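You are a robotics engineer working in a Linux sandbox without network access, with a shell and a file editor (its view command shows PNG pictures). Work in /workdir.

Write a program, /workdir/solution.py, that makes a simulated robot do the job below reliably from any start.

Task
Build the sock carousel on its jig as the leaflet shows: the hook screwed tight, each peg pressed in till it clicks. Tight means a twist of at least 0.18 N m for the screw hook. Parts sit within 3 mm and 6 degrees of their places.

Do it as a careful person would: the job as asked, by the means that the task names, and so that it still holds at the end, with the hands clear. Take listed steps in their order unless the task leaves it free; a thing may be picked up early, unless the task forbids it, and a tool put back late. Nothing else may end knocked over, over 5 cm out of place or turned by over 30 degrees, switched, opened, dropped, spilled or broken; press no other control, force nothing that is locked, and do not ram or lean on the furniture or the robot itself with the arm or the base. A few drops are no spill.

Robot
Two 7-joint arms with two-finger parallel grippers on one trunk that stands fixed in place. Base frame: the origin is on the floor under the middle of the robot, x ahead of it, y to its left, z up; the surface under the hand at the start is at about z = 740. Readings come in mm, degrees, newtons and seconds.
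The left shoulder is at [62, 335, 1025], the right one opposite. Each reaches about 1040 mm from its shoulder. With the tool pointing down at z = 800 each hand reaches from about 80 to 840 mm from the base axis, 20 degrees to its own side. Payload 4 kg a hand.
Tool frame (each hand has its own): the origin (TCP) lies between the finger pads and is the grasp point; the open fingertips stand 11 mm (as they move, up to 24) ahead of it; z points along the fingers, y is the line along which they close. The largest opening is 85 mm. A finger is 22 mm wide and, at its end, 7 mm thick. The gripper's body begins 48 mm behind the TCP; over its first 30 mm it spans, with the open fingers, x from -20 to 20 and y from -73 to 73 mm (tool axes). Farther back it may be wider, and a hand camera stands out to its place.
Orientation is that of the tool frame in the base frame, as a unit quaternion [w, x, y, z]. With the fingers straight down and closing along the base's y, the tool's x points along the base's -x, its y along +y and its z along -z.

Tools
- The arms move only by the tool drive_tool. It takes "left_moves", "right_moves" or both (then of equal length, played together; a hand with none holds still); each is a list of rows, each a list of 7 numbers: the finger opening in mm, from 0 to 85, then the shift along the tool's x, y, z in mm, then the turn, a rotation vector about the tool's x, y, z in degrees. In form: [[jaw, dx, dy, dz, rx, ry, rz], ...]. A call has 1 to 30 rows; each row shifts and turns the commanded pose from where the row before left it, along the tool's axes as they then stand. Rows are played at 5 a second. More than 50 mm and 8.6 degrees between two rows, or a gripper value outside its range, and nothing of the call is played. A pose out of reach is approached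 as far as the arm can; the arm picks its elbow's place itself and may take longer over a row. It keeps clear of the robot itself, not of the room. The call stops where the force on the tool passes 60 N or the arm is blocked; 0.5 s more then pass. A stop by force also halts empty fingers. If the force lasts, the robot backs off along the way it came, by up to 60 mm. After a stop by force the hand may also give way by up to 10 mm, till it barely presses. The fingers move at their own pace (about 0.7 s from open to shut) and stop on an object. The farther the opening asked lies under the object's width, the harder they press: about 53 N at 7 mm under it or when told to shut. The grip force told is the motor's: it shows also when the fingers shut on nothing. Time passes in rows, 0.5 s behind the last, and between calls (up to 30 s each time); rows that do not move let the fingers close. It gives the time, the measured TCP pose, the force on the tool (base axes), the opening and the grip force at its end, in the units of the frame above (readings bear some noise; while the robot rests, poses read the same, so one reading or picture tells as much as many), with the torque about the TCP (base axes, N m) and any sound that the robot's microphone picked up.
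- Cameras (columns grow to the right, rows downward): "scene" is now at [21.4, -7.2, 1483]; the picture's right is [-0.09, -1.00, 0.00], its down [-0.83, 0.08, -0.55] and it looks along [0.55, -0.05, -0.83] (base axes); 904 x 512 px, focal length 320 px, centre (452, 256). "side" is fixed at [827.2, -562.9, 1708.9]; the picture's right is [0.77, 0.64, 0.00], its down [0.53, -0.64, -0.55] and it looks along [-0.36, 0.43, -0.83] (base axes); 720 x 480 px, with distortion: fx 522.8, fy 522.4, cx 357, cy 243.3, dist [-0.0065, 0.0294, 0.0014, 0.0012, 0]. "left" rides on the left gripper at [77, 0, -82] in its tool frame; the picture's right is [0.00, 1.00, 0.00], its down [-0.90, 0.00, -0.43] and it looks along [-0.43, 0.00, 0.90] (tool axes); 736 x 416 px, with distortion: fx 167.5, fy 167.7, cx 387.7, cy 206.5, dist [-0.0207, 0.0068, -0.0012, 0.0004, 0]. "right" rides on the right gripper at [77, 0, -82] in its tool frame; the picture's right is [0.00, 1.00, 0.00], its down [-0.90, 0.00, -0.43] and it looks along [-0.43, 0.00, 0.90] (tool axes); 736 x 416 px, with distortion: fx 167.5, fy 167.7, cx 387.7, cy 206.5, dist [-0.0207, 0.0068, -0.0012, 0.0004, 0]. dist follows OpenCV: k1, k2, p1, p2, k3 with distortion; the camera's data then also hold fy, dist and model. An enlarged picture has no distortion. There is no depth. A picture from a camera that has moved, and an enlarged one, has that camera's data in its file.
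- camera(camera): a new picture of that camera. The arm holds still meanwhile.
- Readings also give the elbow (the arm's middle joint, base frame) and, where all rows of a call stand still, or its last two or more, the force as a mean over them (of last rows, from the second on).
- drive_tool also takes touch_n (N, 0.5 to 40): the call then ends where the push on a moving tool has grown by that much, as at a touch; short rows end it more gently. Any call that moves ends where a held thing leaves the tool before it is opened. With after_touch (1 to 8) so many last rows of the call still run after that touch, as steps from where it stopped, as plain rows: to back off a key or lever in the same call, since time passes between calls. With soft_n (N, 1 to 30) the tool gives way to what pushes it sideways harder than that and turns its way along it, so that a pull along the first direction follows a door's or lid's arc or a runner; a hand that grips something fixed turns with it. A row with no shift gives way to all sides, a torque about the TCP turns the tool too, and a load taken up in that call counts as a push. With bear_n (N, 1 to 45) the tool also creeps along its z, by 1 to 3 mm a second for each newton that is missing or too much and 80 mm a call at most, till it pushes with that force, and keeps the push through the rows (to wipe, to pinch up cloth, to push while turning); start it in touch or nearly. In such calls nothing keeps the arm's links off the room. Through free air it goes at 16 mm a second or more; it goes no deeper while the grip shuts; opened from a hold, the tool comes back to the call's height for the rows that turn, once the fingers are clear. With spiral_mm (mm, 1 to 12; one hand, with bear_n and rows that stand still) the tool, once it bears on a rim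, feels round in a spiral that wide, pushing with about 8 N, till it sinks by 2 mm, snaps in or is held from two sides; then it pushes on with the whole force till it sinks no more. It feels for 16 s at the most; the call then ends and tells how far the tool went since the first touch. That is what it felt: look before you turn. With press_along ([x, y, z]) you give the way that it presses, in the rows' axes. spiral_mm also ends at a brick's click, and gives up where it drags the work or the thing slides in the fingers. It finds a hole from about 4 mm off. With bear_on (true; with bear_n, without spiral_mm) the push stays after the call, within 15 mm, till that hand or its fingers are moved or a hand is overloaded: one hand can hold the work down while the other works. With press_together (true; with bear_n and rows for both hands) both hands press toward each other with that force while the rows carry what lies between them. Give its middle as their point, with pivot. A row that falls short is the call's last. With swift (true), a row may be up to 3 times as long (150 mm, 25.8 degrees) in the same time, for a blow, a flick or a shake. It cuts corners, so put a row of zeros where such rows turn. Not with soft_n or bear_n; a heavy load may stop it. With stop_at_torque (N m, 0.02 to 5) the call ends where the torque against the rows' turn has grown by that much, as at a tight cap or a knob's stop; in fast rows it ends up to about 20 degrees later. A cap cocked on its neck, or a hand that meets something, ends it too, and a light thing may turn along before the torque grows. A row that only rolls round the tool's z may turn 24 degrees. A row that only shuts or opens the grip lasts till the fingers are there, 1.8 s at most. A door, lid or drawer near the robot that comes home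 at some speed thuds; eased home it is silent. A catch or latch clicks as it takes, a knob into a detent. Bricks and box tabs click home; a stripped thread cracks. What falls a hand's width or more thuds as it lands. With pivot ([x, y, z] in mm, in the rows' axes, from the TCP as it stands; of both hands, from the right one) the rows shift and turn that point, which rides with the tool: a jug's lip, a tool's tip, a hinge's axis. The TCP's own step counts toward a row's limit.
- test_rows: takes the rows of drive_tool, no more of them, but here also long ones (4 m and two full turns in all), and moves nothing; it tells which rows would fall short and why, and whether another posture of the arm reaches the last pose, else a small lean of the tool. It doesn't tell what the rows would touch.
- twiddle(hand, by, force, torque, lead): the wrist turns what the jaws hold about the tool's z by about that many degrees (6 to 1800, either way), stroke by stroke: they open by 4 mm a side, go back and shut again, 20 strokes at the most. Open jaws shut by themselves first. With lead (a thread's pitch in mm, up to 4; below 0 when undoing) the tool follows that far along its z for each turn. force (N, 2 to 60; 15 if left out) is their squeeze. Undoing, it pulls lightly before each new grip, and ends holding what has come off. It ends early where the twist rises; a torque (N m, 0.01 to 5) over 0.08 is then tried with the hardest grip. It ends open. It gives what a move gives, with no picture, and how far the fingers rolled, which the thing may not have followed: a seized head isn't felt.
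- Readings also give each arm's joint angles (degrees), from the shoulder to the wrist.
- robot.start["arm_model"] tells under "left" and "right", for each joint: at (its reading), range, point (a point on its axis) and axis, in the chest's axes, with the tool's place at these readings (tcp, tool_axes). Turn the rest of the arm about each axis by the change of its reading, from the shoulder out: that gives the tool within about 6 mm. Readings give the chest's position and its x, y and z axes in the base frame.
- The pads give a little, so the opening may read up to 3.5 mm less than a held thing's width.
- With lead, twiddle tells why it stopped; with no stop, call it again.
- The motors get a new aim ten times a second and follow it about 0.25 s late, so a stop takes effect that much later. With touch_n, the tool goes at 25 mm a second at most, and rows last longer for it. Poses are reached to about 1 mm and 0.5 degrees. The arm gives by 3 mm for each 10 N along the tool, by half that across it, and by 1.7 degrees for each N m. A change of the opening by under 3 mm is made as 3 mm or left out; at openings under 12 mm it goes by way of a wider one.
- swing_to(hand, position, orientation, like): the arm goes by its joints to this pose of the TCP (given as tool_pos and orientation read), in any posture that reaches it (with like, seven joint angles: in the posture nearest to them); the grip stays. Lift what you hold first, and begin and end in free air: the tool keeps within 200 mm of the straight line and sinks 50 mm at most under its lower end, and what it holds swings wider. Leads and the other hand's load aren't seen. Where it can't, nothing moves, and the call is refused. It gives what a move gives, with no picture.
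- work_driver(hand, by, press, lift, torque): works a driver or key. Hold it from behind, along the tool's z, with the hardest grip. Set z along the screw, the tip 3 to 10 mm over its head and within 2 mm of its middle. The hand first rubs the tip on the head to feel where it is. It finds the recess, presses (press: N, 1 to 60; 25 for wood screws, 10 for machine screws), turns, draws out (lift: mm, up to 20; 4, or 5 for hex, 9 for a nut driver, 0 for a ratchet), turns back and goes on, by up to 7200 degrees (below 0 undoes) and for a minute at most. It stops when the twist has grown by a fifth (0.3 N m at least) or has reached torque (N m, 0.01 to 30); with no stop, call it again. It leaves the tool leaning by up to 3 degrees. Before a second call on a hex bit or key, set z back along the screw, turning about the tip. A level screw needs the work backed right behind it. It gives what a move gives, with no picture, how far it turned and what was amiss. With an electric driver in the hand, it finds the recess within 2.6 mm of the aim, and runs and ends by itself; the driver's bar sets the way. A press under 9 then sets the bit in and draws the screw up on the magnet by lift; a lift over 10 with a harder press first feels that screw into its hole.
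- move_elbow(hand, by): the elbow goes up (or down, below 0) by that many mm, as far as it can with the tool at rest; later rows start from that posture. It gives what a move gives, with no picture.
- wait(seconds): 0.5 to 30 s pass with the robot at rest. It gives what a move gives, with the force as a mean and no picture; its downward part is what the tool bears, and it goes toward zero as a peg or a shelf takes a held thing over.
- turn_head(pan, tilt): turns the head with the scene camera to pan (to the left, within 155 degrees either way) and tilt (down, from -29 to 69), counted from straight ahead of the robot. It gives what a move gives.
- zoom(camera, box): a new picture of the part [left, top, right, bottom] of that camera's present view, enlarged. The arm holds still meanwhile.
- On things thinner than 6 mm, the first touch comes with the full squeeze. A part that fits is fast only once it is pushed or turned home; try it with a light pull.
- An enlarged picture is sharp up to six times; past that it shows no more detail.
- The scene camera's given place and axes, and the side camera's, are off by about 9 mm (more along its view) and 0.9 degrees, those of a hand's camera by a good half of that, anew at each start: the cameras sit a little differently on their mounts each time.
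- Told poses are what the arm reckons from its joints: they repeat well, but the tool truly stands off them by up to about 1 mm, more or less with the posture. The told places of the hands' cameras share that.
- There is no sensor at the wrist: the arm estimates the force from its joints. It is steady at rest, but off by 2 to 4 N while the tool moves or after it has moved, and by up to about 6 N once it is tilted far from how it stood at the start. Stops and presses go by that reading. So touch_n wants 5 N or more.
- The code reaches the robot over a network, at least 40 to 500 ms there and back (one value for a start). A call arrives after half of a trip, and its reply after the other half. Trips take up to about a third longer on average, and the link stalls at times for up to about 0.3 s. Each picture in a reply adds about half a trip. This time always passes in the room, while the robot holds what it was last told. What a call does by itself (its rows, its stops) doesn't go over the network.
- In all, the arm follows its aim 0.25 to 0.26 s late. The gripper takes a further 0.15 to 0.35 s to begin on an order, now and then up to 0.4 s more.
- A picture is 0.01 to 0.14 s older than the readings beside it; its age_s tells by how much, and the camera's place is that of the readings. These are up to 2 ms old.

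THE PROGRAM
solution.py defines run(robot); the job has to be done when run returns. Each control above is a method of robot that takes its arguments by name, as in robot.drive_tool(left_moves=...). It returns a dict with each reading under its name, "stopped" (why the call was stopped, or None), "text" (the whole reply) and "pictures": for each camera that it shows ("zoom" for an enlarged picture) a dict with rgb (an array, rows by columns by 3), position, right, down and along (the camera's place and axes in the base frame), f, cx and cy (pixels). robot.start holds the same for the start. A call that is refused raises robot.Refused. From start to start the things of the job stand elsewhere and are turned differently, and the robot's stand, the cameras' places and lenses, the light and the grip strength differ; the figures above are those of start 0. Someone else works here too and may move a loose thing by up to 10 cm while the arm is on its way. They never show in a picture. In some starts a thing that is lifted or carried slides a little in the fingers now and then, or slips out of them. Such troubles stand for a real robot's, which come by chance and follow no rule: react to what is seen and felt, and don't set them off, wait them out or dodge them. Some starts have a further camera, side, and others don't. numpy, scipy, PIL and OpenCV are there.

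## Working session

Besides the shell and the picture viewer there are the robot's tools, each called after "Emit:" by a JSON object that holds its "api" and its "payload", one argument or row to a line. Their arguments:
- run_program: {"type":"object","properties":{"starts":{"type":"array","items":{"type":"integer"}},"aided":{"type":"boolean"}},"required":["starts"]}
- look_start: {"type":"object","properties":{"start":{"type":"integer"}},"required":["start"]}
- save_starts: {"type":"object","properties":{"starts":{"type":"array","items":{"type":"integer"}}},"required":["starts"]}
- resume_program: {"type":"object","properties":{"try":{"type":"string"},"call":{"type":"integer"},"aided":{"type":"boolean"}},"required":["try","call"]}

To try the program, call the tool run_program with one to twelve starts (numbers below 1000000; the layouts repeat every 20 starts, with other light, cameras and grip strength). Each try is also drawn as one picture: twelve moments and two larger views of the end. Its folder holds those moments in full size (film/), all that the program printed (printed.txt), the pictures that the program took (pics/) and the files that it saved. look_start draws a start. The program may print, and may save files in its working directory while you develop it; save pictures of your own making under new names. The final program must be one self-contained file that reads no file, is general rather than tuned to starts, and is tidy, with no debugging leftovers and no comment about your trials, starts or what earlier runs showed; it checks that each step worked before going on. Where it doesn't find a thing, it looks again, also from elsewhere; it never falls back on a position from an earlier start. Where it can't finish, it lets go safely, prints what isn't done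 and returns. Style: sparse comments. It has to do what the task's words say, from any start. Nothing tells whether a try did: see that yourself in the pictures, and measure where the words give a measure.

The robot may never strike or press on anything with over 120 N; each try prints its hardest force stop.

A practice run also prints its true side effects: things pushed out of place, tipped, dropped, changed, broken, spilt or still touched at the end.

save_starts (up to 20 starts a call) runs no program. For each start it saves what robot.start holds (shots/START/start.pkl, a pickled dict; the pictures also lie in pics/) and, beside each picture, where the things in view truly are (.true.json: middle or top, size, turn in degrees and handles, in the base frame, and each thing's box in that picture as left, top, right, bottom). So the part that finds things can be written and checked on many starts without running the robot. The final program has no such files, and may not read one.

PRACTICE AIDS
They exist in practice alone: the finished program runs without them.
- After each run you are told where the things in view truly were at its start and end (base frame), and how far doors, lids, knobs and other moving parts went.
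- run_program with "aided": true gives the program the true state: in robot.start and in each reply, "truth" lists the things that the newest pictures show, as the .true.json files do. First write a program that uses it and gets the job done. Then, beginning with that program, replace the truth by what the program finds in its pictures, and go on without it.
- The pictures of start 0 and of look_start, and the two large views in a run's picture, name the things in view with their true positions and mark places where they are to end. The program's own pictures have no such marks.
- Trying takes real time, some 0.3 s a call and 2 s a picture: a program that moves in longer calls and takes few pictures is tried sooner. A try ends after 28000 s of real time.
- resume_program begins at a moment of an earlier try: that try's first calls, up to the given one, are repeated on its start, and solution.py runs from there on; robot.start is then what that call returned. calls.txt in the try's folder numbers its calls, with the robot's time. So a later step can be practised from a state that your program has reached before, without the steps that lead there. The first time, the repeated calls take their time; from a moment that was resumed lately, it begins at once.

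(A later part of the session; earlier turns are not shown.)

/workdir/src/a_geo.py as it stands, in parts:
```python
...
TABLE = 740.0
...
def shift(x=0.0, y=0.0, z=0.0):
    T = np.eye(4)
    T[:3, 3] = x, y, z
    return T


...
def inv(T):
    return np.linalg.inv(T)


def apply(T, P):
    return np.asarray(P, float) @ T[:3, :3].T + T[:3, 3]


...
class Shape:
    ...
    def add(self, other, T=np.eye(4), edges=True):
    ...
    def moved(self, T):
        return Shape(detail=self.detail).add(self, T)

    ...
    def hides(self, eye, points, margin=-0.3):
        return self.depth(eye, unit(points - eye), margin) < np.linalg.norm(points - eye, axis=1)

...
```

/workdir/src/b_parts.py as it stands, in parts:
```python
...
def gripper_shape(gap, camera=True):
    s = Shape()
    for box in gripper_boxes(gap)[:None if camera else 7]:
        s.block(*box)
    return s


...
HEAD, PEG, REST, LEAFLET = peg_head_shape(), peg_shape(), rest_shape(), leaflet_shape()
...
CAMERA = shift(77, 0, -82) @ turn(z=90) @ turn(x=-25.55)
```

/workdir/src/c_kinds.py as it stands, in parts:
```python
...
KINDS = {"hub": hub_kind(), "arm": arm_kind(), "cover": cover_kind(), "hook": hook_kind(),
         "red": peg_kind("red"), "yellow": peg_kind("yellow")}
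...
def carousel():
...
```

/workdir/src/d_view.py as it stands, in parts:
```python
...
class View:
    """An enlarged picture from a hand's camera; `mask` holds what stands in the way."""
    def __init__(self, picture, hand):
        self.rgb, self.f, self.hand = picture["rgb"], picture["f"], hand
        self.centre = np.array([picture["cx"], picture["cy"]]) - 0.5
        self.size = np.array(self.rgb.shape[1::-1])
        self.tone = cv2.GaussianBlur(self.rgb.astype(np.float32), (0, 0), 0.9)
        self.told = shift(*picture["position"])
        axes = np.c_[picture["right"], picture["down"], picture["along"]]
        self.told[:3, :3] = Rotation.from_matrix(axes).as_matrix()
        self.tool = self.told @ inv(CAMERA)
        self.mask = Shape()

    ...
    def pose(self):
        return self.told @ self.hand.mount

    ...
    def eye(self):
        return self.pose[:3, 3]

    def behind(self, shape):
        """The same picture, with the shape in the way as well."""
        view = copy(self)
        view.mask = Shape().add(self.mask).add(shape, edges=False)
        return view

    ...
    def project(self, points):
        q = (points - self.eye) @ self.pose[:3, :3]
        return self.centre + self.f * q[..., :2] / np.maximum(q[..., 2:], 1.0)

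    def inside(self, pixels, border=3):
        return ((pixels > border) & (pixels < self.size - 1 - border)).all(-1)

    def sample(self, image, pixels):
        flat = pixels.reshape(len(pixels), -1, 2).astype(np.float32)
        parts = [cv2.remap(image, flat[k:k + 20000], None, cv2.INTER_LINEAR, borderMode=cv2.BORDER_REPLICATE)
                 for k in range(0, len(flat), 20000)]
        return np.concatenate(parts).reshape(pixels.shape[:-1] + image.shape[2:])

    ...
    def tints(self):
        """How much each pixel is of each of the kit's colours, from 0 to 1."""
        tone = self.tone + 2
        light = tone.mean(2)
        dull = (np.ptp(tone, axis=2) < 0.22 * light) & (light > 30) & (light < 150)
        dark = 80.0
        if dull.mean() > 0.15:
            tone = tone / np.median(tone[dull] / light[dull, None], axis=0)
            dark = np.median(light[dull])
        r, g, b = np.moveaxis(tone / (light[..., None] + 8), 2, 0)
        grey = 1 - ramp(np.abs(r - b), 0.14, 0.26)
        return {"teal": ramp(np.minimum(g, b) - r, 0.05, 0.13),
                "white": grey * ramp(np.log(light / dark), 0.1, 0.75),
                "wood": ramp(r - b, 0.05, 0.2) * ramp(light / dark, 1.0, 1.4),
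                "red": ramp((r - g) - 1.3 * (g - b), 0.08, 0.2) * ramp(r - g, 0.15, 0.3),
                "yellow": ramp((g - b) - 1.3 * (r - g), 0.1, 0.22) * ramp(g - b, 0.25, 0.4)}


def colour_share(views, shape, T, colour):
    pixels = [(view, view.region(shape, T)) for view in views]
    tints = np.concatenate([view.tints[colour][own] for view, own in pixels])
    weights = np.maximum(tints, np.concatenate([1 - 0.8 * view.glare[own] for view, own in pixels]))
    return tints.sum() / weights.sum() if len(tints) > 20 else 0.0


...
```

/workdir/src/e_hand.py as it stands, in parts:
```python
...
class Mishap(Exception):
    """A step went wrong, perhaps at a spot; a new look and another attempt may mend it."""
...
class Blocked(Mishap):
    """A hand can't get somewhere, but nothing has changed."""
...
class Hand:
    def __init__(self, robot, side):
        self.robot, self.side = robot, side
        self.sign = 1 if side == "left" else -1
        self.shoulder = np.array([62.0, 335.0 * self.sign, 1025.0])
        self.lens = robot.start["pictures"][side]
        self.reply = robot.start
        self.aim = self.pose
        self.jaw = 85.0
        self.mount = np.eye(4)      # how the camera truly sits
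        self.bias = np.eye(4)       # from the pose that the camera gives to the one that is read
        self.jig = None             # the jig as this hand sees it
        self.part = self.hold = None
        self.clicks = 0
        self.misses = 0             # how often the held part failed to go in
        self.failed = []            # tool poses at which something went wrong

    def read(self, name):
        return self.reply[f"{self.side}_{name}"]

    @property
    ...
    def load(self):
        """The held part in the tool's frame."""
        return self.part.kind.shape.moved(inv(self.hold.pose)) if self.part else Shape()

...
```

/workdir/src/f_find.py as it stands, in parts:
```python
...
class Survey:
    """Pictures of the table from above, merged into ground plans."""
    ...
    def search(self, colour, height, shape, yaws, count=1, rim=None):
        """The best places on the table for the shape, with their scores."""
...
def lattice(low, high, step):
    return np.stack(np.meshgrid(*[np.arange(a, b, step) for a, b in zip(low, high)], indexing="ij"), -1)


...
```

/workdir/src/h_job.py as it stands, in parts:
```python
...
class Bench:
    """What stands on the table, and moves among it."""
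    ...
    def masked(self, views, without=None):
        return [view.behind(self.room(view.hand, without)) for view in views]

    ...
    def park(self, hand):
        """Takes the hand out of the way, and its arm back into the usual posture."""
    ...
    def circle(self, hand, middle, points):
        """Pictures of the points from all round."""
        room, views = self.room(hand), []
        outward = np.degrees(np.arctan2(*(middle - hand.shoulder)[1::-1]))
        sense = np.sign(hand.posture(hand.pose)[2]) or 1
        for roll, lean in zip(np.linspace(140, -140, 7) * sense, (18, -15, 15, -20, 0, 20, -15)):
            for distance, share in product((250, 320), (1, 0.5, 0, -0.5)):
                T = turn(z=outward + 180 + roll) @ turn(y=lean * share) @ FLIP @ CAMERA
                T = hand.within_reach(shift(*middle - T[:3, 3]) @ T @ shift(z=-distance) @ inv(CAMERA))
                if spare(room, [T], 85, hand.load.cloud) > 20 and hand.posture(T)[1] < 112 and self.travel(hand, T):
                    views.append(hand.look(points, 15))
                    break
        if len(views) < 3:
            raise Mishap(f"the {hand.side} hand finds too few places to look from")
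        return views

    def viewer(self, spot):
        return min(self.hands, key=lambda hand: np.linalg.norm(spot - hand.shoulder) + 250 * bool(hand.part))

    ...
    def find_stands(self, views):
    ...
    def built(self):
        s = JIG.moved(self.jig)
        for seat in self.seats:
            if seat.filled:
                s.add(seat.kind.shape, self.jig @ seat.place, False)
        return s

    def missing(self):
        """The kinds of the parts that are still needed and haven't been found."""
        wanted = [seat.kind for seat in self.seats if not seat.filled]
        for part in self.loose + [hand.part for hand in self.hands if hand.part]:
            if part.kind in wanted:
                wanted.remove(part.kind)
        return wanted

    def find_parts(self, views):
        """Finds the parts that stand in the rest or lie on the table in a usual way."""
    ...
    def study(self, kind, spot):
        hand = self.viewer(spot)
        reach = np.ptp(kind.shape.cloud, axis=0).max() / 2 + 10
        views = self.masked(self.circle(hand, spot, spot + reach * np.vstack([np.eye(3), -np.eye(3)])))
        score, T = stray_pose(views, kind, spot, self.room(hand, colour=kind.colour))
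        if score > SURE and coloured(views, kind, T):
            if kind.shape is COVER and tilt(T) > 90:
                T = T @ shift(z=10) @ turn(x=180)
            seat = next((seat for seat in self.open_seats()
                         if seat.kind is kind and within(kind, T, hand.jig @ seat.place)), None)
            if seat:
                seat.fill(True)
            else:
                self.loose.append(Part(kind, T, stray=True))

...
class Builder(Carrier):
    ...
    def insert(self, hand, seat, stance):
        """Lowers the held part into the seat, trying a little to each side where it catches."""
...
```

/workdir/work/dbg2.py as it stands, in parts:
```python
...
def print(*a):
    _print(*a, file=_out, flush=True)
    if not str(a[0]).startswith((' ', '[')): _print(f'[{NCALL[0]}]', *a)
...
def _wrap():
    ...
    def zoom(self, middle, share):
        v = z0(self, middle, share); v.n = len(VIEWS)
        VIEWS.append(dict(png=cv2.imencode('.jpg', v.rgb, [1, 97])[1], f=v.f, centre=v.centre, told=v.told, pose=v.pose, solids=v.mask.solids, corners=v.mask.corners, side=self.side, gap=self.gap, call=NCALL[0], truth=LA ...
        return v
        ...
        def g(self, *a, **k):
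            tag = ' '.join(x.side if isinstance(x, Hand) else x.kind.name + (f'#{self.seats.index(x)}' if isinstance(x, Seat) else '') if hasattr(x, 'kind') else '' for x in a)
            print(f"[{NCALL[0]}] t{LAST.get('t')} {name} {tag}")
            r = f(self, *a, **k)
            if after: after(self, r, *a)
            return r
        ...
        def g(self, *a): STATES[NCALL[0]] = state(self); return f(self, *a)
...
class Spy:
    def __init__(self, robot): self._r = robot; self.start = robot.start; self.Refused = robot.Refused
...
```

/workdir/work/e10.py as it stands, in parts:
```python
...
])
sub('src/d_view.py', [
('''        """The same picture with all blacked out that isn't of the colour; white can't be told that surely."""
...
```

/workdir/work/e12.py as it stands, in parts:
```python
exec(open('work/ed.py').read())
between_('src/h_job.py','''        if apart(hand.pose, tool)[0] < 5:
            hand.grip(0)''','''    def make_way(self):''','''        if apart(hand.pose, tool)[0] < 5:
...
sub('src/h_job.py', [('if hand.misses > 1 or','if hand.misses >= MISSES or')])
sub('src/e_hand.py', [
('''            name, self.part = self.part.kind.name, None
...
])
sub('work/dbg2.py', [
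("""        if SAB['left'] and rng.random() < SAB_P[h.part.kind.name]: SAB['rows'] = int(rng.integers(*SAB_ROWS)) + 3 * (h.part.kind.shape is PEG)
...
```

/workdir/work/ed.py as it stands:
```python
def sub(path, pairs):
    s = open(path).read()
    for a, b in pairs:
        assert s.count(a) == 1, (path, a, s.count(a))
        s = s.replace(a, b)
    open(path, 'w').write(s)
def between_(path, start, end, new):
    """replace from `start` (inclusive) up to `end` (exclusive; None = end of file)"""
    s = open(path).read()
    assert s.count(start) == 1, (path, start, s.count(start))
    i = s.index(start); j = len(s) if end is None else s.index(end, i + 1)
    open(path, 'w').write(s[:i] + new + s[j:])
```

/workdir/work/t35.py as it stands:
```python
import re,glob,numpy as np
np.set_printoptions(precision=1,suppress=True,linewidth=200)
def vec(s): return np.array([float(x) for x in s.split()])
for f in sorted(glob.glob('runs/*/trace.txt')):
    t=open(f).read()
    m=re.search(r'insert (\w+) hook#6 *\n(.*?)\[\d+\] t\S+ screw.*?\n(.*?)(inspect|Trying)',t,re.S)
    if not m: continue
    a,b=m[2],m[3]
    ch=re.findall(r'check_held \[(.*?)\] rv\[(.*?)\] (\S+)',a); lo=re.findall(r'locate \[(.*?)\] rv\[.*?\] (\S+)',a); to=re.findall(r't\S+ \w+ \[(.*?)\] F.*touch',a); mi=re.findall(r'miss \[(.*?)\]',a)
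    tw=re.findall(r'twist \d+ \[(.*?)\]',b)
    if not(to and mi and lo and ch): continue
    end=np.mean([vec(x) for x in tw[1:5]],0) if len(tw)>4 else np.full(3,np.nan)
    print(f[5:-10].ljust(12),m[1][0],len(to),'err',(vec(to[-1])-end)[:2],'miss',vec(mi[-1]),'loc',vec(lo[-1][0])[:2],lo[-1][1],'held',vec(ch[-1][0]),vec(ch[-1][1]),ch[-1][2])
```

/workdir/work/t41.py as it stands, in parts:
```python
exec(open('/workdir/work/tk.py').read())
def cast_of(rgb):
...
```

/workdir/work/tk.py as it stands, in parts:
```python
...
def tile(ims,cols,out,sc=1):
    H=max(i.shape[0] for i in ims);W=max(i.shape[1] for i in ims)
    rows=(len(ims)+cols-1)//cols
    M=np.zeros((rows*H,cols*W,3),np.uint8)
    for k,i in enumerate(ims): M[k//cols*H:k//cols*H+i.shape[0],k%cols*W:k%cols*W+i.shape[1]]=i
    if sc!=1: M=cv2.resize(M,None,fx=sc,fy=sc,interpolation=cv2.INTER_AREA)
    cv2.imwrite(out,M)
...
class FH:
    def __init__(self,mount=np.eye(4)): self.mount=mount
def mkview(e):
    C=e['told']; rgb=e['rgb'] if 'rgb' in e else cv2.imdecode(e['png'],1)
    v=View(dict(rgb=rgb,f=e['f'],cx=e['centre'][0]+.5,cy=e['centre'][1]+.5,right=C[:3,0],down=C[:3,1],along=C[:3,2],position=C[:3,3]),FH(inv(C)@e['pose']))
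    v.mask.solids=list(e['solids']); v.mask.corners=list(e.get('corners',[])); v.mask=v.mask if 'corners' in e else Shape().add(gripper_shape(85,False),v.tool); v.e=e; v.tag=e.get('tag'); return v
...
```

View /workdir/work/o.png

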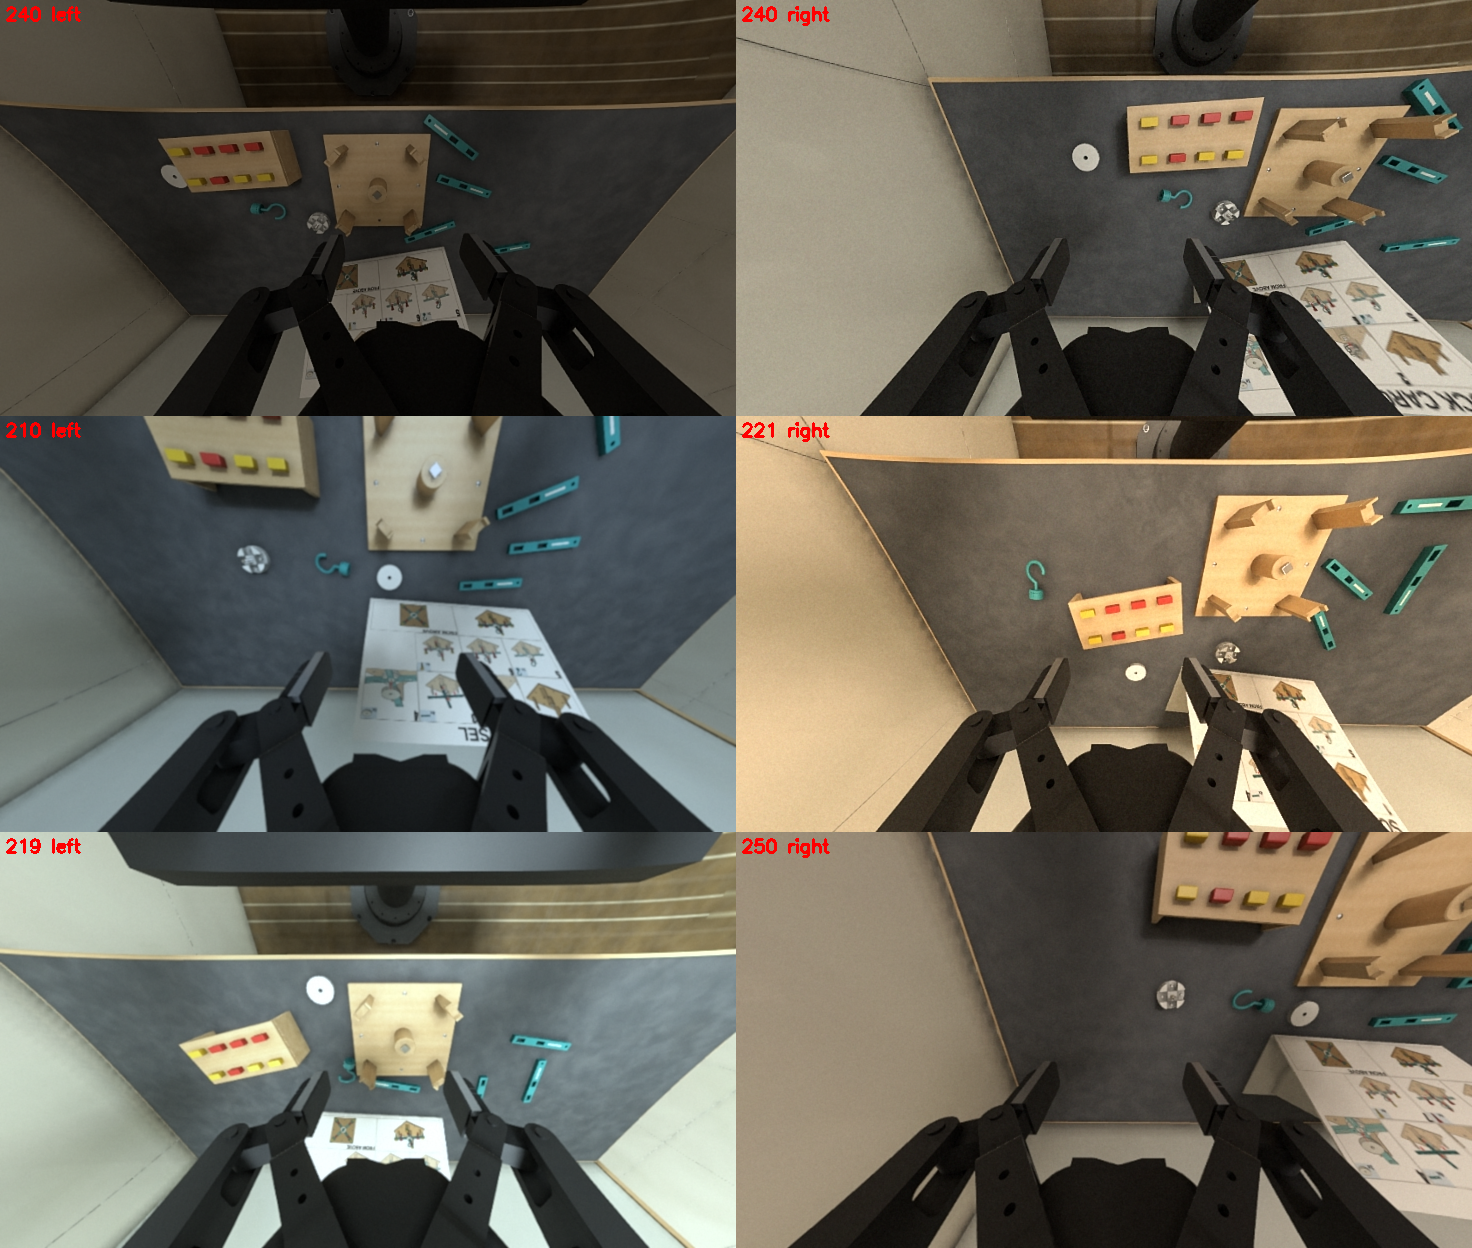

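```bash
cd /workdir && cat work/ed.py && sed -n 1,20p src/a_geo.py && python - <<'E'
import sys; sys.path.insert(0,'work')
from ed import *
sub('src/d_view.py',[
('''        self.told = shift(*picture["position"])
        axes = np.c_[picture["right"], picture["down"], picture["along"]]
        self.told[:3, :3] = Rotation.from_matrix(axes).as_matrix()
''','''        axes = np.c_[picture["right"], picture["down"], picture["along"]]
        self.told = shift(*picture["position"] - axes @ hand.offset)
        self.told[:3, :3] = Rotation.from_matrix(axes).as_matrix()
'''),
('''        tone = self.tone + 2
        light = tone.mean(2)
        dull = (np.ptp(tone, axis=2) < 0.22 * light) & (light > 30) & (light < 150)
        dark = 80.0
        if dull.mean() > 0.15:
            tone = tone / np.median(tone[dull] / light[dull, None], axis=0)
            dark = np.median(light[dull])
        r, g, b''','''        dark, gain = 80.0, 80 / self.hand.grey
        tone = self.tone * gain + 2
        light = tone.mean(2)
        dull = (np.ptp(tone, axis=2) < 0.22 * light) & (light > 30) & (light < 150)
        if dull.mean() > 0.15:
            dark, gain = np.median(light[dull]), gain / np.median(tone[dull] / light[dull, None], axis=0)
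        tone = np.minimum(self.tone * gain, 255 * gain.min()) + 2       # highlights stay white
        r, g, b'''),
('''def colour_share(''','''def table_colour(view):
    """How the bare table looks, which is darker than what stands on it."""
    points = lattice((380, -500, TABLE), (700, 500, TABLE + 1), 10).reshape(-1, 3)
    pixels = view.project(points)
    tones = view.sample(view.tone, pixels[view.inside(pixels) & ~view.mask.hides(view.eye, points)])
    return np.median(tones[tones.mean(1) <= np.median(tones.mean(1))], axis=0)


def colour_share('''),
])
sub('src/e_hand.py',[
('''        self.failed = []            # tool poses at which something went wrong
''','''        self.failed = []            # tool poses at which something went wrong
        off = apply(inv(self.pose @ CAMERA), self.lens["position"])
        self.offset = off - np.clip(off, -1.5, 1.5)     # of the camera's told place from the usual one
        self.grey = table_colour(View(self.lens, self).behind(gripper_shape(self.gap, False).moved(self.pose)))
'''),
])
sub('src/h_job.py',[
('''            raise Mishap(f"the {hand.side} hand finds too few places to look from")''','''            raise Blocked(f"the {hand.side} hand finds too few places to look from")'''),
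('''        hand = self.viewer(spot)
        reach = np.ptp(kind.shape.cloud, axis=0).max() / 2 + 10
        views = self.masked(self.circle(hand, spot, spot + reach * np.vstack([np.eye(3), -np.eye(3)])))
''','''        hand = self.viewer(spot)
        reach = np.ptp(kind.shape.cloud, axis=0).max() / 2 + 10
        try:
            views = self.masked(self.circle(hand, spot, spot + reach * np.vstack([np.eye(3), -np.eye(3)])))
        except Blocked:
            return self.park(hand)
'''),
])
s=open('work/tk.py').read()
s=s.replace("def __init__(self,mount=np.eye(4)): self.mount=mount","def __init__(self,mount=np.eye(4),grey=np.full(3,80.)): self.mount=mount; self.offset=np.zeros(3); self.grey=grey")
s=s.replace("FH(inv(C)@e['pose']))","FH(inv(C)@e['pose'],e.get('grey',np.full(3,80.))))")
open('work/tk.py','w').write(s)
sub('work/dbg2.py',[("side=self.side, gap=self.gap,","side=self.side, grey=self.grey, gap=self.gap,")])
E
cat > work/t42.py <<'E'
exec(open('/workdir/work/tk.py').read())
class Rb: pass
R={(r[0],r[1]):r for r in pickle.load(open('work/starts.pkl','rb'))}
out=[]
for s in sorted(map(int,os.listdir('shots'))):
    rb=Rb(); rb.start=pickle.load(open(f'shots/{s}/start.pkl','rb'))
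    for side in ('left','right'):
        h=Hand(rb,side); r=R[s,side]
        out.append((np.abs(h.grey/h.grey.mean()-r[5]).max(),h.grey.mean()/r[6],s,side,h.grey,r[5]))
        if h.offset.any(): print(s,side,h.offset,end='; ') if np.abs(h.offset).max()>.45 else None
print()
for o in sorted(out,key=lambda o:-o[0])[:5]: print(o)
print(np.percentile([o[1] for o in out],[0,5,50,95,100]), np.percentile([o[4].mean() for o in out],[0,5,50,95,100]))
E
python work/t42.py
```

```text
def sub(path, pairs):
    s = open(path).read()
    for a, b in pairs:
        assert s.count(a) == 1, (path, a, s.count(a))
        s = s.replace(a, b)
    open(path, 'w').write(s)
def between_(path, start, end, new):
    """replace from `start` (inclusive) up to `end` (exclusive; None = end of file)"""
    s = open(path).read()
    assert s.count(start) == 1, (path, start, s.count(start))
    i = s.index(start); j = len(s) if end is None else s.index(end, i + 1)
    open(path, 'w').write(s[:i] + new + s[j:])
"""Builds the sock carousel: hub, four arms, cover, hook, red pegs, yellow pegs.

Lengths are mm, angles degrees. A pose is a 4x4 matrix in the base frame.
"""
from copy import copy
from functools import cache, cached_property, partial
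from itertools import islice, product

import cv2
import numpy as np
from scipy import ndimage
from scipy.optimize import linear_sum_assignment
from scipy.spatial.transform import Rotation

TABLE = 740.0


# ---------------------------------------------------------------- poses

def shift(x=0.0, y=0.0, z=0.0):
4 right [0.  0.  0.5]; 109 right [0.   0.   8.63]; 250 right [ 0.   -1.49  0.  ]; 260 right [0.   0.   0.52]; 269 right [0.   0.   2.24]; 283 right [ 0.   -1.33  0.47]; 288 right [0.   0.   0.45]; 
(np.float32(0.10510087), np.float32(0.98092574), 18, 'right', array([93.24, 87.34, 69.93], dtype=float32), array([1.05, 1.01, 0.94], dtype=float32))
(np.float32(0.08583802), np.float32(0.9898155), 258, 'right', array([72.24, 63.13, 51.92], dtype=float32), array([1.08, 1.  , 0.92], dtype=float32))
(np.float32(0.07338452), np.float32(0.975994), 278, 'right', array([88.23, 81.96, 70.54], dtype=float32), array([1.05, 1.  , 0.95], dtype=float32))
(np.float32(0.065769374), np.float32(0.99195623), 298, 'right', array([89.17, 80.94, 67.82], dtype=float32), array([1.06, 1.02, 0.92], dtype=float32))
(np.float32(0.06503475), np.float32(0.97592664), 18, 'left', array([91.16, 84.18, 71.28], dtype=float32), array([1.05, 1.02, 0.93], dtype=float32))
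[0.9  0.94 0.98 1.01 1.04] [ 34.16  65.47  77.43  93.8  104.82]
```

```bash
cd /workdir && cat > work/t43.py <<'E'
exec(open('/workdir/work/tk.py').read())
class Rb: pass
out={}
for s in sorted(map(int,os.listdir('shots'))):
    rb=Rb(); rb.start=pickle.load(open(f'shots/{s}/start.pkl','rb'))
    for side in ('left','right'):
        h=Hand(rb,side); view=View(h.lens,h).behind(gripper_shape(85,False).moved(h.pose))
        def tones(lo,hi):
            points = lattice(lo,hi, 10).reshape(-1, 3); pixels = view.project(points)
            return view.sample(view.tone, pixels[view.inside(pixels) & ~view.mask.hides(view.eye, points)])
        ch=lambda t: np.median(t/t.mean(1,keepdims=True),axis=0)
        t=tones((380,-500,740),(700,500,741)); c=t/t.mean(1,keepdims=True); w=c[:,0]-c[:,2]
        # reference: mode of warmth
        ww=np.sort(w[(t.mean(1)<1.5*np.percentile(t.mean(1),20))]); n=len(ww)//2; k=np.argmin(ww[n:]-ww[:len(ww)-n]); ref=np.median(ww[k:k+n])
        for name,(lo,hi,q) in dict(a=((380,-500),(700,500),50),b=((380,-500),(700,500),30),c=((380,-500),(700,500),20),d=((400,-600),(800,600),30),e=((400,-600),(800,600),20)).items():
            t=tones((*lo,740),(*hi,741)); l=t.mean(1); g=np.median(t[l<=np.percentile(l,q)],axis=0)
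            out.setdefault(name,[]).append(((g[0]-g[2])/g.mean()-ref,g.mean(),s,side,len(t)))
for k,o in out.items():
    print(k,np.percentile([x[0] for x in o],[0,2,50,98,100]),np.percentile([x[1] for x in o],[0,5,50,95,100]),min(x[4] for x in o),[x[2:4] for x in sorted(o,key=lambda x:-abs(x[0]))[:3]])
E
python work/t43.py
```

```text
a [-0.01 -0.01  0.    0.13  0.2 ] [ 34.16  65.47  77.43  93.8  104.82] 2254 [(18, 'right'), (258, 'right'), (278, 'right')]
b [-0.02 -0.01  0.01  0.18  0.25] [31.48 60.71 72.46 89.57 99.1 ] 2254 [(258, 'right'), (278, 'right'), (298, 'right')]
c [-0.02 -0.01  0.01  0.18  0.24] [29.65 57.66 69.2  86.33 94.93] 2254 [(298, 'right'), (258, 'right'), (218, 'right')]
d [-0.    0.    0.02  0.08  0.12] [28.56 58.7  70.98 85.8  95.59] 3397 [(278, 'right'), (258, 'right'), (218, 'right')]
e [-0.    0.01  0.02  0.08  0.12] [26.34 55.22 67.67 81.37 92.49] 3397 [(258, 'right'), (218, 'right'), (238, 'left')]
```

```bash
cd /workdir && cat > work/t43.py <<'E'
exec(open('/workdir/work/tk.py').read())
class Rb: pass
out={}
def conc(t):
    for _ in range(2):
        m=np.abs(t-np.median(t,axis=0)).sum(1); t=t[m<=np.median(m)]
    return np.median(t,axis=0)
def cool(t):
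    w=t[:,0]/t[:,2]; return np.median(t[w<=np.median(w)],axis=0)
def cool2(t):
    t=t[t.mean(1)<=np.percentile(t.mean(1),60)]; return cool(t)
ims=[]
for s in sorted(map(int,os.listdir('shots'))):
    rb=Rb(); rb.start=pickle.load(open(f'shots/{s}/start.pkl','rb'))
    for side in ('left','right'):
        h=Hand(rb,side); view=View(h.lens,h).behind(gripper_shape(85,False).moved(h.pose))
        def tones(lo,hi):
            points = lattice(lo,hi, 10).reshape(-1, 3); pixels = view.project(points)
            px=pixels[view.inside(pixels) & ~view.mask.hides(view.eye, points)]
            if (s,side) in ((18,'right'),(258,'right')) and lo[0]==380:
                im=view.rgb[:,:,::-1].copy()
                for u in px[::3]: cv2.circle(im,tuple(u.astype(int)),1,(255,0,255),-1)
                ims.append(im)
            return view.sample(view.tone, px)
        t=tones((380,-500,740),(700,500,741)); c=t/t.mean(1,keepdims=True); w=c[:,0]-c[:,2]
        ww=np.sort(w[(t.mean(1)<1.5*np.percentile(t.mean(1),20))]); n=len(ww)//2; k=np.argmin(ww[n:]-ww[:len(ww)-n]); ref=np.median(ww[k:k+n])
        t2=tones((400,-600,740),(800,600,741))
        for name,g in dict(conc=conc(t),cool=cool(t),cool2=cool2(t),concw=conc(t2),coolw=cool(t2),medw=np.median(t2,axis=0)).items():
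            out.setdefault(name,[]).append(((g[0]-g[2])/g.mean()-ref,g.mean(),s,side,len(t)))
for k,o in out.items():
    print(k,np.percentile([x[0] for x in o],[0,2,50,98,100]),np.percentile([x[1] for x in o],[0,5,50,95,100]),min(x[4] for x in o),[x[2:4] for x in sorted(o,key=lambda x:-abs(x[0]))[:3]])
tile(ims,2,'work/o.png')
E
python work/t43.py
```

```text
conc [-0.01 -0.    0.    0.01  0.02] [ 38.47  70.71  84.82 101.83 112.61] 2254 [(18, 'right'), (238, 'left'), (298, 'right')]
cool [-0.05 -0.04 -0.02 -0.01 -0.01] [ 37.98  70.57  85.02 101.1  112.31] 2254 [(214, 'right'), (239, 'right'), (18, 'right')]
cool2 [-0.05 -0.04 -0.02 -0.01 -0.  ] [ 37.7   69.64  83.02 100.26 110.32] 2254 [(294, 'right'), (214, 'left'), (214, 'right')]
concw [-0.01 -0.01  0.    0.    0.01] [ 38.61  70.85  84.04 101.96 113.49] 2254 [(298, 'left'), (18, 'right'), (296, 'right')]
coolw [-0.03 -0.03 -0.01 -0.01 -0.  ] [ 38.38  70.93  84.94 101.82 115.15] 2254 [(18, 'right'), (18, 'left'), (200, 'right')]
medw [-0.   -0.    0.01  0.05  0.09] [ 38.86  71.48  85.19 102.79 117.15] 2254 [(218, 'right'), (298, 'right'), (18, 'right')]
```

View /workdir/work/o.png

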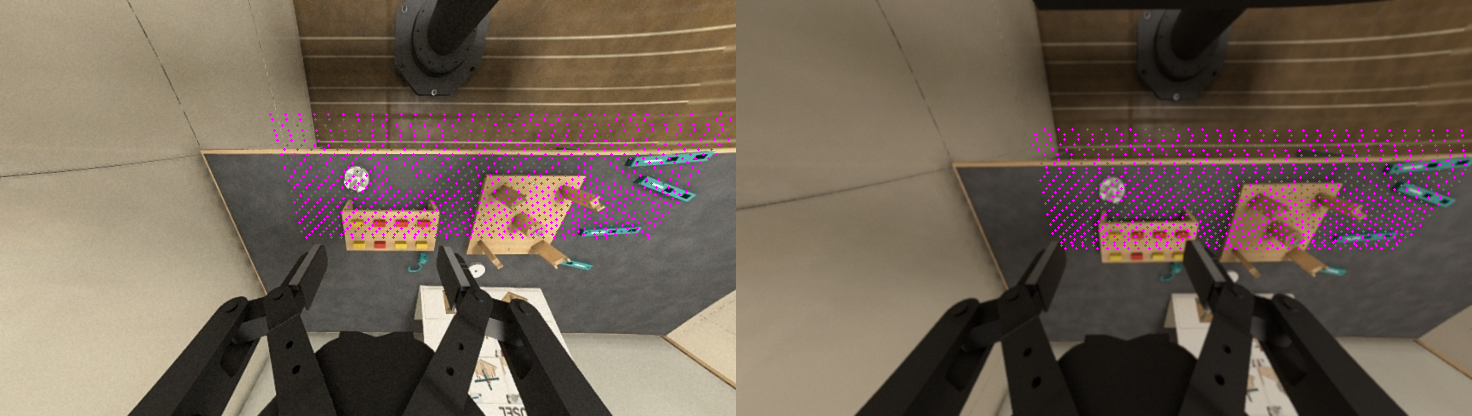

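```bash
cd /workdir && python - <<'E'
import sys; sys.path.insert(0,'work')
from ed import *
between_('src/d_view.py','def table_colour(view):','def colour_share(','''def table_colour(view):
    """How the bare table looks: the commonest colour where it stands."""
    points = lattice((420, -600, TABLE), (800, 600, TABLE + 1), 10).reshape(-1, 3)
    pixels = view.project(points)
    tones = view.sample(view.tone, pixels[view.inside(pixels) & ~view.mask.hides(view.eye, points)])
    for _ in range(2):
        misses = np.abs(tones - np.median(tones, axis=0)).sum(1)
        tones = tones[misses <= np.median(misses)]
    return np.median(tones, axis=0)


''')
sub('src/d_view.py',[("dark, gain = 80.0, 80 / self.hand.grey","dark, gain = 85.0, 85 / self.hand.grey")])
s=open('work/tk.py').read().replace('np.full(3,80.)','np.full(3,85.)'); open('work/tk.py','w').write(s)
E
cat > work/t44.py <<'E'
# replay the first survey of logged runs with old/new tints and simulated casts
exec(open('/workdir/work/tk.py').read())
from multiprocessing import Pool
from PIL import Image
import re
def grey_of(run,side):
    p=json.load(open(f'{run}/pics/000_{side}.json')); p['rgb']=np.array(Image.open(f'{run}/pics/000_{side}.png').convert('RGB'))
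    v=View(p,FH()); return table_colour(v.behind(gripper_shape(85,False).moved(v.tool)))
def one(a):
    run,target=a
    L=pickle.load(open(run+'/log2.pkl','rb'))
    G={s:grey_of(run,s) for s in ('left','right')}
    mounts={}
    for e in L['views'][18:]: mounts.setdefault(e['side'],inv(e['told'])@e['pose'])
    views=[]
    for e in L['views'][:4]:
        e=dict(e); g=G[e['side']]; rgb=cv2.imdecode(e['png'],1)
        if target is not None:
            rgb=np.clip(rgb*(np.array(target)/g),0,255).astype(np.uint8); g=np.array(target,float)
        e['rgb']=rgb; e['grey']=g; e['pose']=e['told']@mounts.get(e['side'],np.eye(4)); views.append(mkview(e))
    b=Bench.__new__(Bench); b.hands=[FH(),FH()]
    for h in b.hands: h.jig=h.part=None
    b.jig=b.rest=b.leaflet=None; b.seats=carousel(); b.loose=[]; b.doubted=[]
    if not b.find_stands(views): return run[5:],target,'STANDS',b.jig is None,b.rest is None,b.leaflet is None
    b.find_parts(views)
    S=Survey(views); S.known=b.built().add(REST,b.rest).add(LEAFLET,b.leaflet); sc={}
    for k in ('hub','cover','arm','hook'):
        kind=KINDS[k]; r=[]
        for p in b.loose:
            if p.kind is kind:
                c=S.search(kind.colour,p.lie.height,p.lie.shape,p.lie.yaws,6); g=p.pose@inv(p.lie.pose)
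                r.append(max([s for s,T in c if np.linalg.norm((T-g)[:2,3])<15] or [0]))
        sc[k]=round(float(min(r or [0])),2)
    return run[5:],target,[k.name for k in b.missing()],sc
if __name__=='__main__':
    runs=sorted(glob.glob(f'runs/{sys.argv[1]}'))
    T={'0':[None],'x':[None,(122,106,88),(62,71,79),(40,38,36),(100,115,120)]}[sys.argv[2]]
    with Pool(os.cpu_count()) as P:
        for r in P.imap(one,[(r,t) for r in runs for t in T]):
            if sys.argv[2]=='0' or r[2] or min(r[3].values())<.5: print(*r,flush=True)
E
nproc; time python work/t44.py '039*' 0
```

```text
2
039_start100 None [] {'hub': 0.8, 'cover': 0.9, 'arm': 0.79, 'hook': 0.92}
039_start101 None [] {'hub': 0.74, 'cover': 0.93, 'arm': 0.84, 'hook': 0.92}
039_start102 None [] {'hub': 0.74, 'cover': 0.81, 'arm': 0.85, 'hook': 0.91}
039_start103 None [] {'hub': 0.77, 'cover': 0.82, 'arm': 0.88, 'hook': 0.87}
039_start104 None [] {'hub': 0.79, 'cover': 0.86, 'arm': 0.89, 'hook': 0.94}
039_start105 None [] {'hub': 0.67, 'cover': 0.94, 'arm': 0.85, 'hook': 0.86}
039_start106 None [] {'hub': 0.79, 'cover': 0.92, 'arm': 0.89, 'hook': 0.89}
039_start107 None [] {'hub': 0.78, 'cover': 0.93, 'arm': 0.87, 'hook': 0.75}
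039_start108 None [] {'hub': 0.82, 'cover': 0.92, 'arm': 0.85, 'hook': 0.88}
039_start109 None [] {'hub': 0.77, 'cover': 0.87, 'arm': 0.87, 'hook': 0.85}
039_start110 None [] {'hub': 0.77, 'cover': 0.92, 'arm': 0.9, 'hook': 0.88}
039_start111 None [] {'hub': 0.64, 'cover': 0.95, 'arm': 0.82, 'hook': 0.92}
real	1m4.241s
user	2m3.376s
sys	0m1.412s
```

```bash
cd /workdir && time python work/t44.py '039*' x; grep -n -B14 -A6 "doesn't go in" runs/039_start105/trace.txt | grep -v -E "v[0-9]+ (sight|review)" | cut -c1-200 | head -60; python work/t35.py | tail -30
```

```text
039_start100 (122, 106, 88) ['yellow peg', 'yellow peg'] {'hub': 0.8, 'cover': 0.88, 'arm': 0.79, 'hook': 0.92}
039_start100 (100, 115, 120) ['yellow peg'] {'hub': 0.8, 'cover': 0.88, 'arm': 0.78, 'hook': 0.92}
039_start101 (122, 106, 88) ['yellow peg'] {'hub': 0.73, 'cover': 0.93, 'arm': 0.82, 'hook': 0.92}
039_start104 (122, 106, 88) ['yellow peg'] {'hub': 0.76, 'cover': 0.81, 'arm': 0.76, 'hook': 0.94}
039_start104 (100, 115, 120) ['yellow peg'] {'hub': 0.73, 'cover': 0.81, 'arm': 0.76, 'hook': 0.94}
039_start105 (122, 106, 88) ['arm'] {'hub': 0.59, 'cover': 0.93, 'arm': 0.76, 'hook': 0.86}
039_start105 (100, 115, 120) ['arm'] {'hub': 0.59, 'cover': 0.93, 'arm': 0.72, 'hook': 0.86}
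039_start106 (122, 106, 88) ['red peg', 'red peg', 'yellow peg'] {'hub': 0.79, 'cover': 0.92, 'arm': 0.88, 'hook': 0.89}
039_start107 (122, 106, 88) [] {'hub': 0.76, 'cover': 0.91, 'arm': 0.48, 'hook': 0.76}
039_start107 (100, 115, 120) ['yellow peg'] {'hub': 0.75, 'cover': 0.91, 'arm': 0.42, 'hook': 0.75}
039_start108 (122, 106, 88) ['red peg', 'red peg', 'red peg', 'yellow peg', 'yellow peg', 'yellow peg'] {'hub': 0.82, 'cover': 0.92, 'arm': 0.84, 'hook': 0.88}
039_start108 (100, 115, 120) ['red peg', 'red peg', 'yellow peg', 'yellow peg'] {'hub': 0.82, 'cover': 0.92, 'arm': 0.82, 'hook': 0.87}
039_start109 (122, 106, 88) ['yellow peg'] {'hub': 0.74, 'cover': 0.87, 'arm': 0.85, 'hook': 0.85}
039_start110 (122, 106, 88) ['yellow peg'] {'hub': 0.77, 'cover': 0.92, 'arm': 0.72, 'hook': 0.88}
119-    v75 locate [-0.39  0.51  0.  ] rv[-0. -0. -0.] 0.88 x 0.65
120-      [288] t439.5 right [363.3 150.8 922.6] F[-0.7, 0.4, -0.5] gap 6 heard None  touch
121-    v76 check_held [ 0.08  0.01 -0.04] rv[ 0.01 -0.07 -0.02] 0.86 x 0.80
122-    v77 locate [-0.21  0.38  0.  ] rv[-0. -0. -0.] 0.88 x 0.67
123-      [295] t448.1 right [363.7 148.7 922.8] F[-1.4, 0.9, 0.6] gap 6 heard None  touch
124-    v78 check_held [-0.03  0.    0.03] rv[-0.    0.05 -0.  ] 0.86 x 0.80
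125-    v79 locate [-0.35  0.58  0.  ] rv[-0. -0. -0.] 0.88 x 0.63
126-      [302] t456.7 right [363.6 152.2 922.8] F[-1.2, 0.2, -0.9] gap 6 heard None  touch
127-    v80 check_held [ 0.03 -0.01  0.  ] rv[ 0.   -0.01  0.01] 0.83 x 0.83
128-    v81 locate [-0.36  0.21  0.  ] rv[-0. -0. -0.] 0.89 x 0.78
129-      [309] t465.2 right [362.2 150.4 922.9] F[0.7, 0.7, -0.4] gap 6 heard None  touch
130-    v82 check_held [-0.03 -0.    0.05] rv[-0.01  0.03  0.02] 0.85 x 0.82
131-    v83 locate [-0.43  0.36  0.  ] rv[-0. -0. -0.] 0.87 x 0.71
132-      [316] t474.0 right [365.3 151.  921.2] F[-1.6, -1.0, -1.3] gap 6 heard None  touch
133:Trying again: the hook doesn't go in.
134-[323] t487.5 survey 
135-[337] t501.6 review 
136-    DDDDDD.........
137-    [] yyrryryr missing []
138-[360] t527.1 insert right hook#6 
139-    v95 check_held [ 0.03 -0.03 -0.04] rv[-0.03  0.11  0.11] 0.85 x 0.80
033_start16  l 1 err [0.3 0.6] miss [-0.1  0.3  8.9] loc [0.9 0. ] 0.93 held [ 1.   0.  -1.8] [-0.1 -0.3 -0.1] 0.82
033_start17  r 1 err [-1.6  1.8] miss [-0.3  0.1  8.7] loc [1.  1.1] 0.90 held [ 0.6  0.  -1. ] [ 0.1 -0.2 -0. ] 0.86
033_start18  l 1 err [ 0.2 -0.5] miss [ 0.3  0.5 13.3] loc [-0.5 -0.8] 0.97 held [ 0.1  0.1 -0.9] [ 0.   0.3 -0. ] 0.90
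033_start19  l 1 err [-0.2 -0.2] miss [-0.3  0.  10.3] loc [ 0.4 -0.2] 0.96 held [ 0.7 -0.  -0.9] [-0.  -0.4 -0.1] 0.89
033_start21  l 1 err [-2.9 -3. ] miss [-0.4 -0.4 13.3] loc [-1.5  0.4] 0.97 held [ 0.5 -0.  -1.5] [-0.1  0.   0. ] 0.87
033_start22  l 1 err [0.2 0.1] miss [0.2 0.5 8.7] loc [ 0.5 -0.4] 0.86 held [ 0.8  0.  -0.9] [-0.1 -0.4 -0.2] 0.91
033_start23  l 1 err [1.5 2. ] miss [-1.  -0.6 11.5] loc [ 1.2 -0.5] 0.94 held [ 0.6 -0.  -1.3] [-0.1 -0.1 -0.1] 0.88
033_start32  r 1 err [-0.3  0.3] miss [0.4 0.2 8.7] loc [-0.2  0.9] 0.90 held [ 0.9 -0.2 -1.7] [-0.1 -0.2 -0.5] 0.96
033_start5   r 1 err [-0.8  0.8] miss [0.5 0.1 9.2] loc [-0.5 -0.3] 0.89 held [ 0.4  0.  -0.7] [ 0.1 -0.1  0.1] 0.87
034_start16  l 1 err [-1.4 -2.1] miss [-0.3  0.2 12.7] loc [-0.8 -0.7] 0.99 held [ 0.4 -0.  -1.2] [-0.1  0.1 -0. ] 0.86
034_start19  l 1 err [ 0.5 -0.4] miss [ 0.3  0.1 13.9] loc [ 0.7 -1. ] 0.94 held [ 1.1 -0.  -1.1] [-0.  -0.8  0.1] 0.87
034_start21  l 1 err [0.1 0.1] miss [ 0.5 -0.3  9.7] loc [0.8 0.8] 0.92 held [ 0.6  0.1 -1.2] [-0.1 -0.1 -0.1] 0.87
034_start23  r 1 err [0.  0.4] miss [ 0.2 -0.   9. ] loc [ 0.2 -0. ] 0.94 held [ 0.3 -0.  -0.3] [ 0.1 -0.4  0.1] 0.82
034_start32  r 1 err [-1.   1.4] miss [0.5 0.5 9.9] loc [-0.6 -0.1] 0.88 held [ 0.7  0.  -1.1] [ 0.1 -0.2  0.1] 0.92
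034_start40  l 1 err [-0.5  0.1] miss [-0.8  0.5  9.6] loc [-0.1  0.1] 0.97 held [ 0.6 -0.  -0.9] [-0.  -0.2  0.1] 0.84
034_start42  l 1 err [nan nan] miss [ 0.3 -0.7 13.5] loc [ 0.1 -1.7] 0.97 held [ 0.8 -0.  -1.5] [-0.1 -0.3 -0.3] 0.91
034_start44  l 1 err [ 0.2 -1.3] miss [ 0.3 -0.2  9.9] loc [0.8 0. ] 0.93 held [ 0.8 -0.1 -1.6] [-0.1 -0.2 -0.1] 0.83
034_start46  r 1 err [ 5.  -3.1] miss [0.  0.  8.7] loc [-0.  -0.5] 0.99 held [ 1.6 -0.  -1.7] [0.2 3.5 0.1] 0.89
034_start49  l 1 err [-0.4 -0. ] miss [ 0.6 -0.1  9.2] loc [-0.7  1.3] 0.96 held [ 0.3 -0.1 -1.1] [-0.   0.  -0.1] 0.88
035_start47  r 1 err [0.7 0.8] miss [1.1 0.2 8.4] loc [1.4 1.2] 0.94 held [-0.1 -0.   0.3] [ 0.1 -0.1 -0. ] 0.84
039_start100 l 5 err [ 0.2 -0.4] miss [-0.1 -1.9  7.7] loc [0.5 0.3] 0.89 held [ 0.5 -0.   0.7] [-0.  -0.6  0.2] 0.83
039_start102 l 1 err [1.  1.2] miss [-0.8 -0.3  7.3] loc [-0.2 -0.3] 0.97 held [0.3 0.1 0.6] [ 0.2 -0.7 -0.2] 0.86
039_start103 l 1 err [-0.4 -1.3] miss [-0.1 -1.   7.8] loc [-0.1  0.5] 0.91 held [ 0.8  0.1 -0.9] [-0.  -0.6 -0.1] 0.75
039_start104 l 2 err [-0.1 -0. ] miss [-0.2 -0.3  7.9] loc [1.3 0.6] 0.92 held [-0.2  0.   0. ] [ 0.   0.2 -0. ] 0.85
039_start105 r 7 err [-0.9  1.2] miss [-0.1  0.7 11.7] loc [-0.3  0.4] 0.90 held [ 0. -0. -0.] [-0.   0.1  0.1] 0.85
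039_start106 r 6 err [ 0.2 -0.4] miss [ 2.3 -0.9  7.5] loc [-0.4  1.4] 0.88 held [-0.  -0.   0.1] [-0.   0.   0.1] 0.85
039_start107 r 6 err [1. 0.] miss [1.9 0.4 7.5] loc [-1.2  0.9] 0.90 held [-0.1  0.   0. ] [-0.   0.1 -0. ] 0.89
039_start108 l 1 err [0.5 0.6] miss [ 0.  -0.2  7.7] loc [0.6 0.2] 0.91 held [ 0.   0.1 -0.1] [ 0.   0.  -0.2] 0.87
039_start110 r 2 err [0.3 0.8] miss [ 1.  -0.1  7.1] loc [-0.3  0.4] 0.99 held [-0.  0.  0.] [ 0.  0. -0.] 0.89
039_start111 l 1 err [-0.1 -1.2] miss [-0.  -0.1  8.3] loc [-0.2 -0.8] 0.96 held [0.6 0.  0.3] [-0.  -0.8  0.1] 0.90
real	5m5.380s
user	9m46.734s
sys	0m2.892s
```

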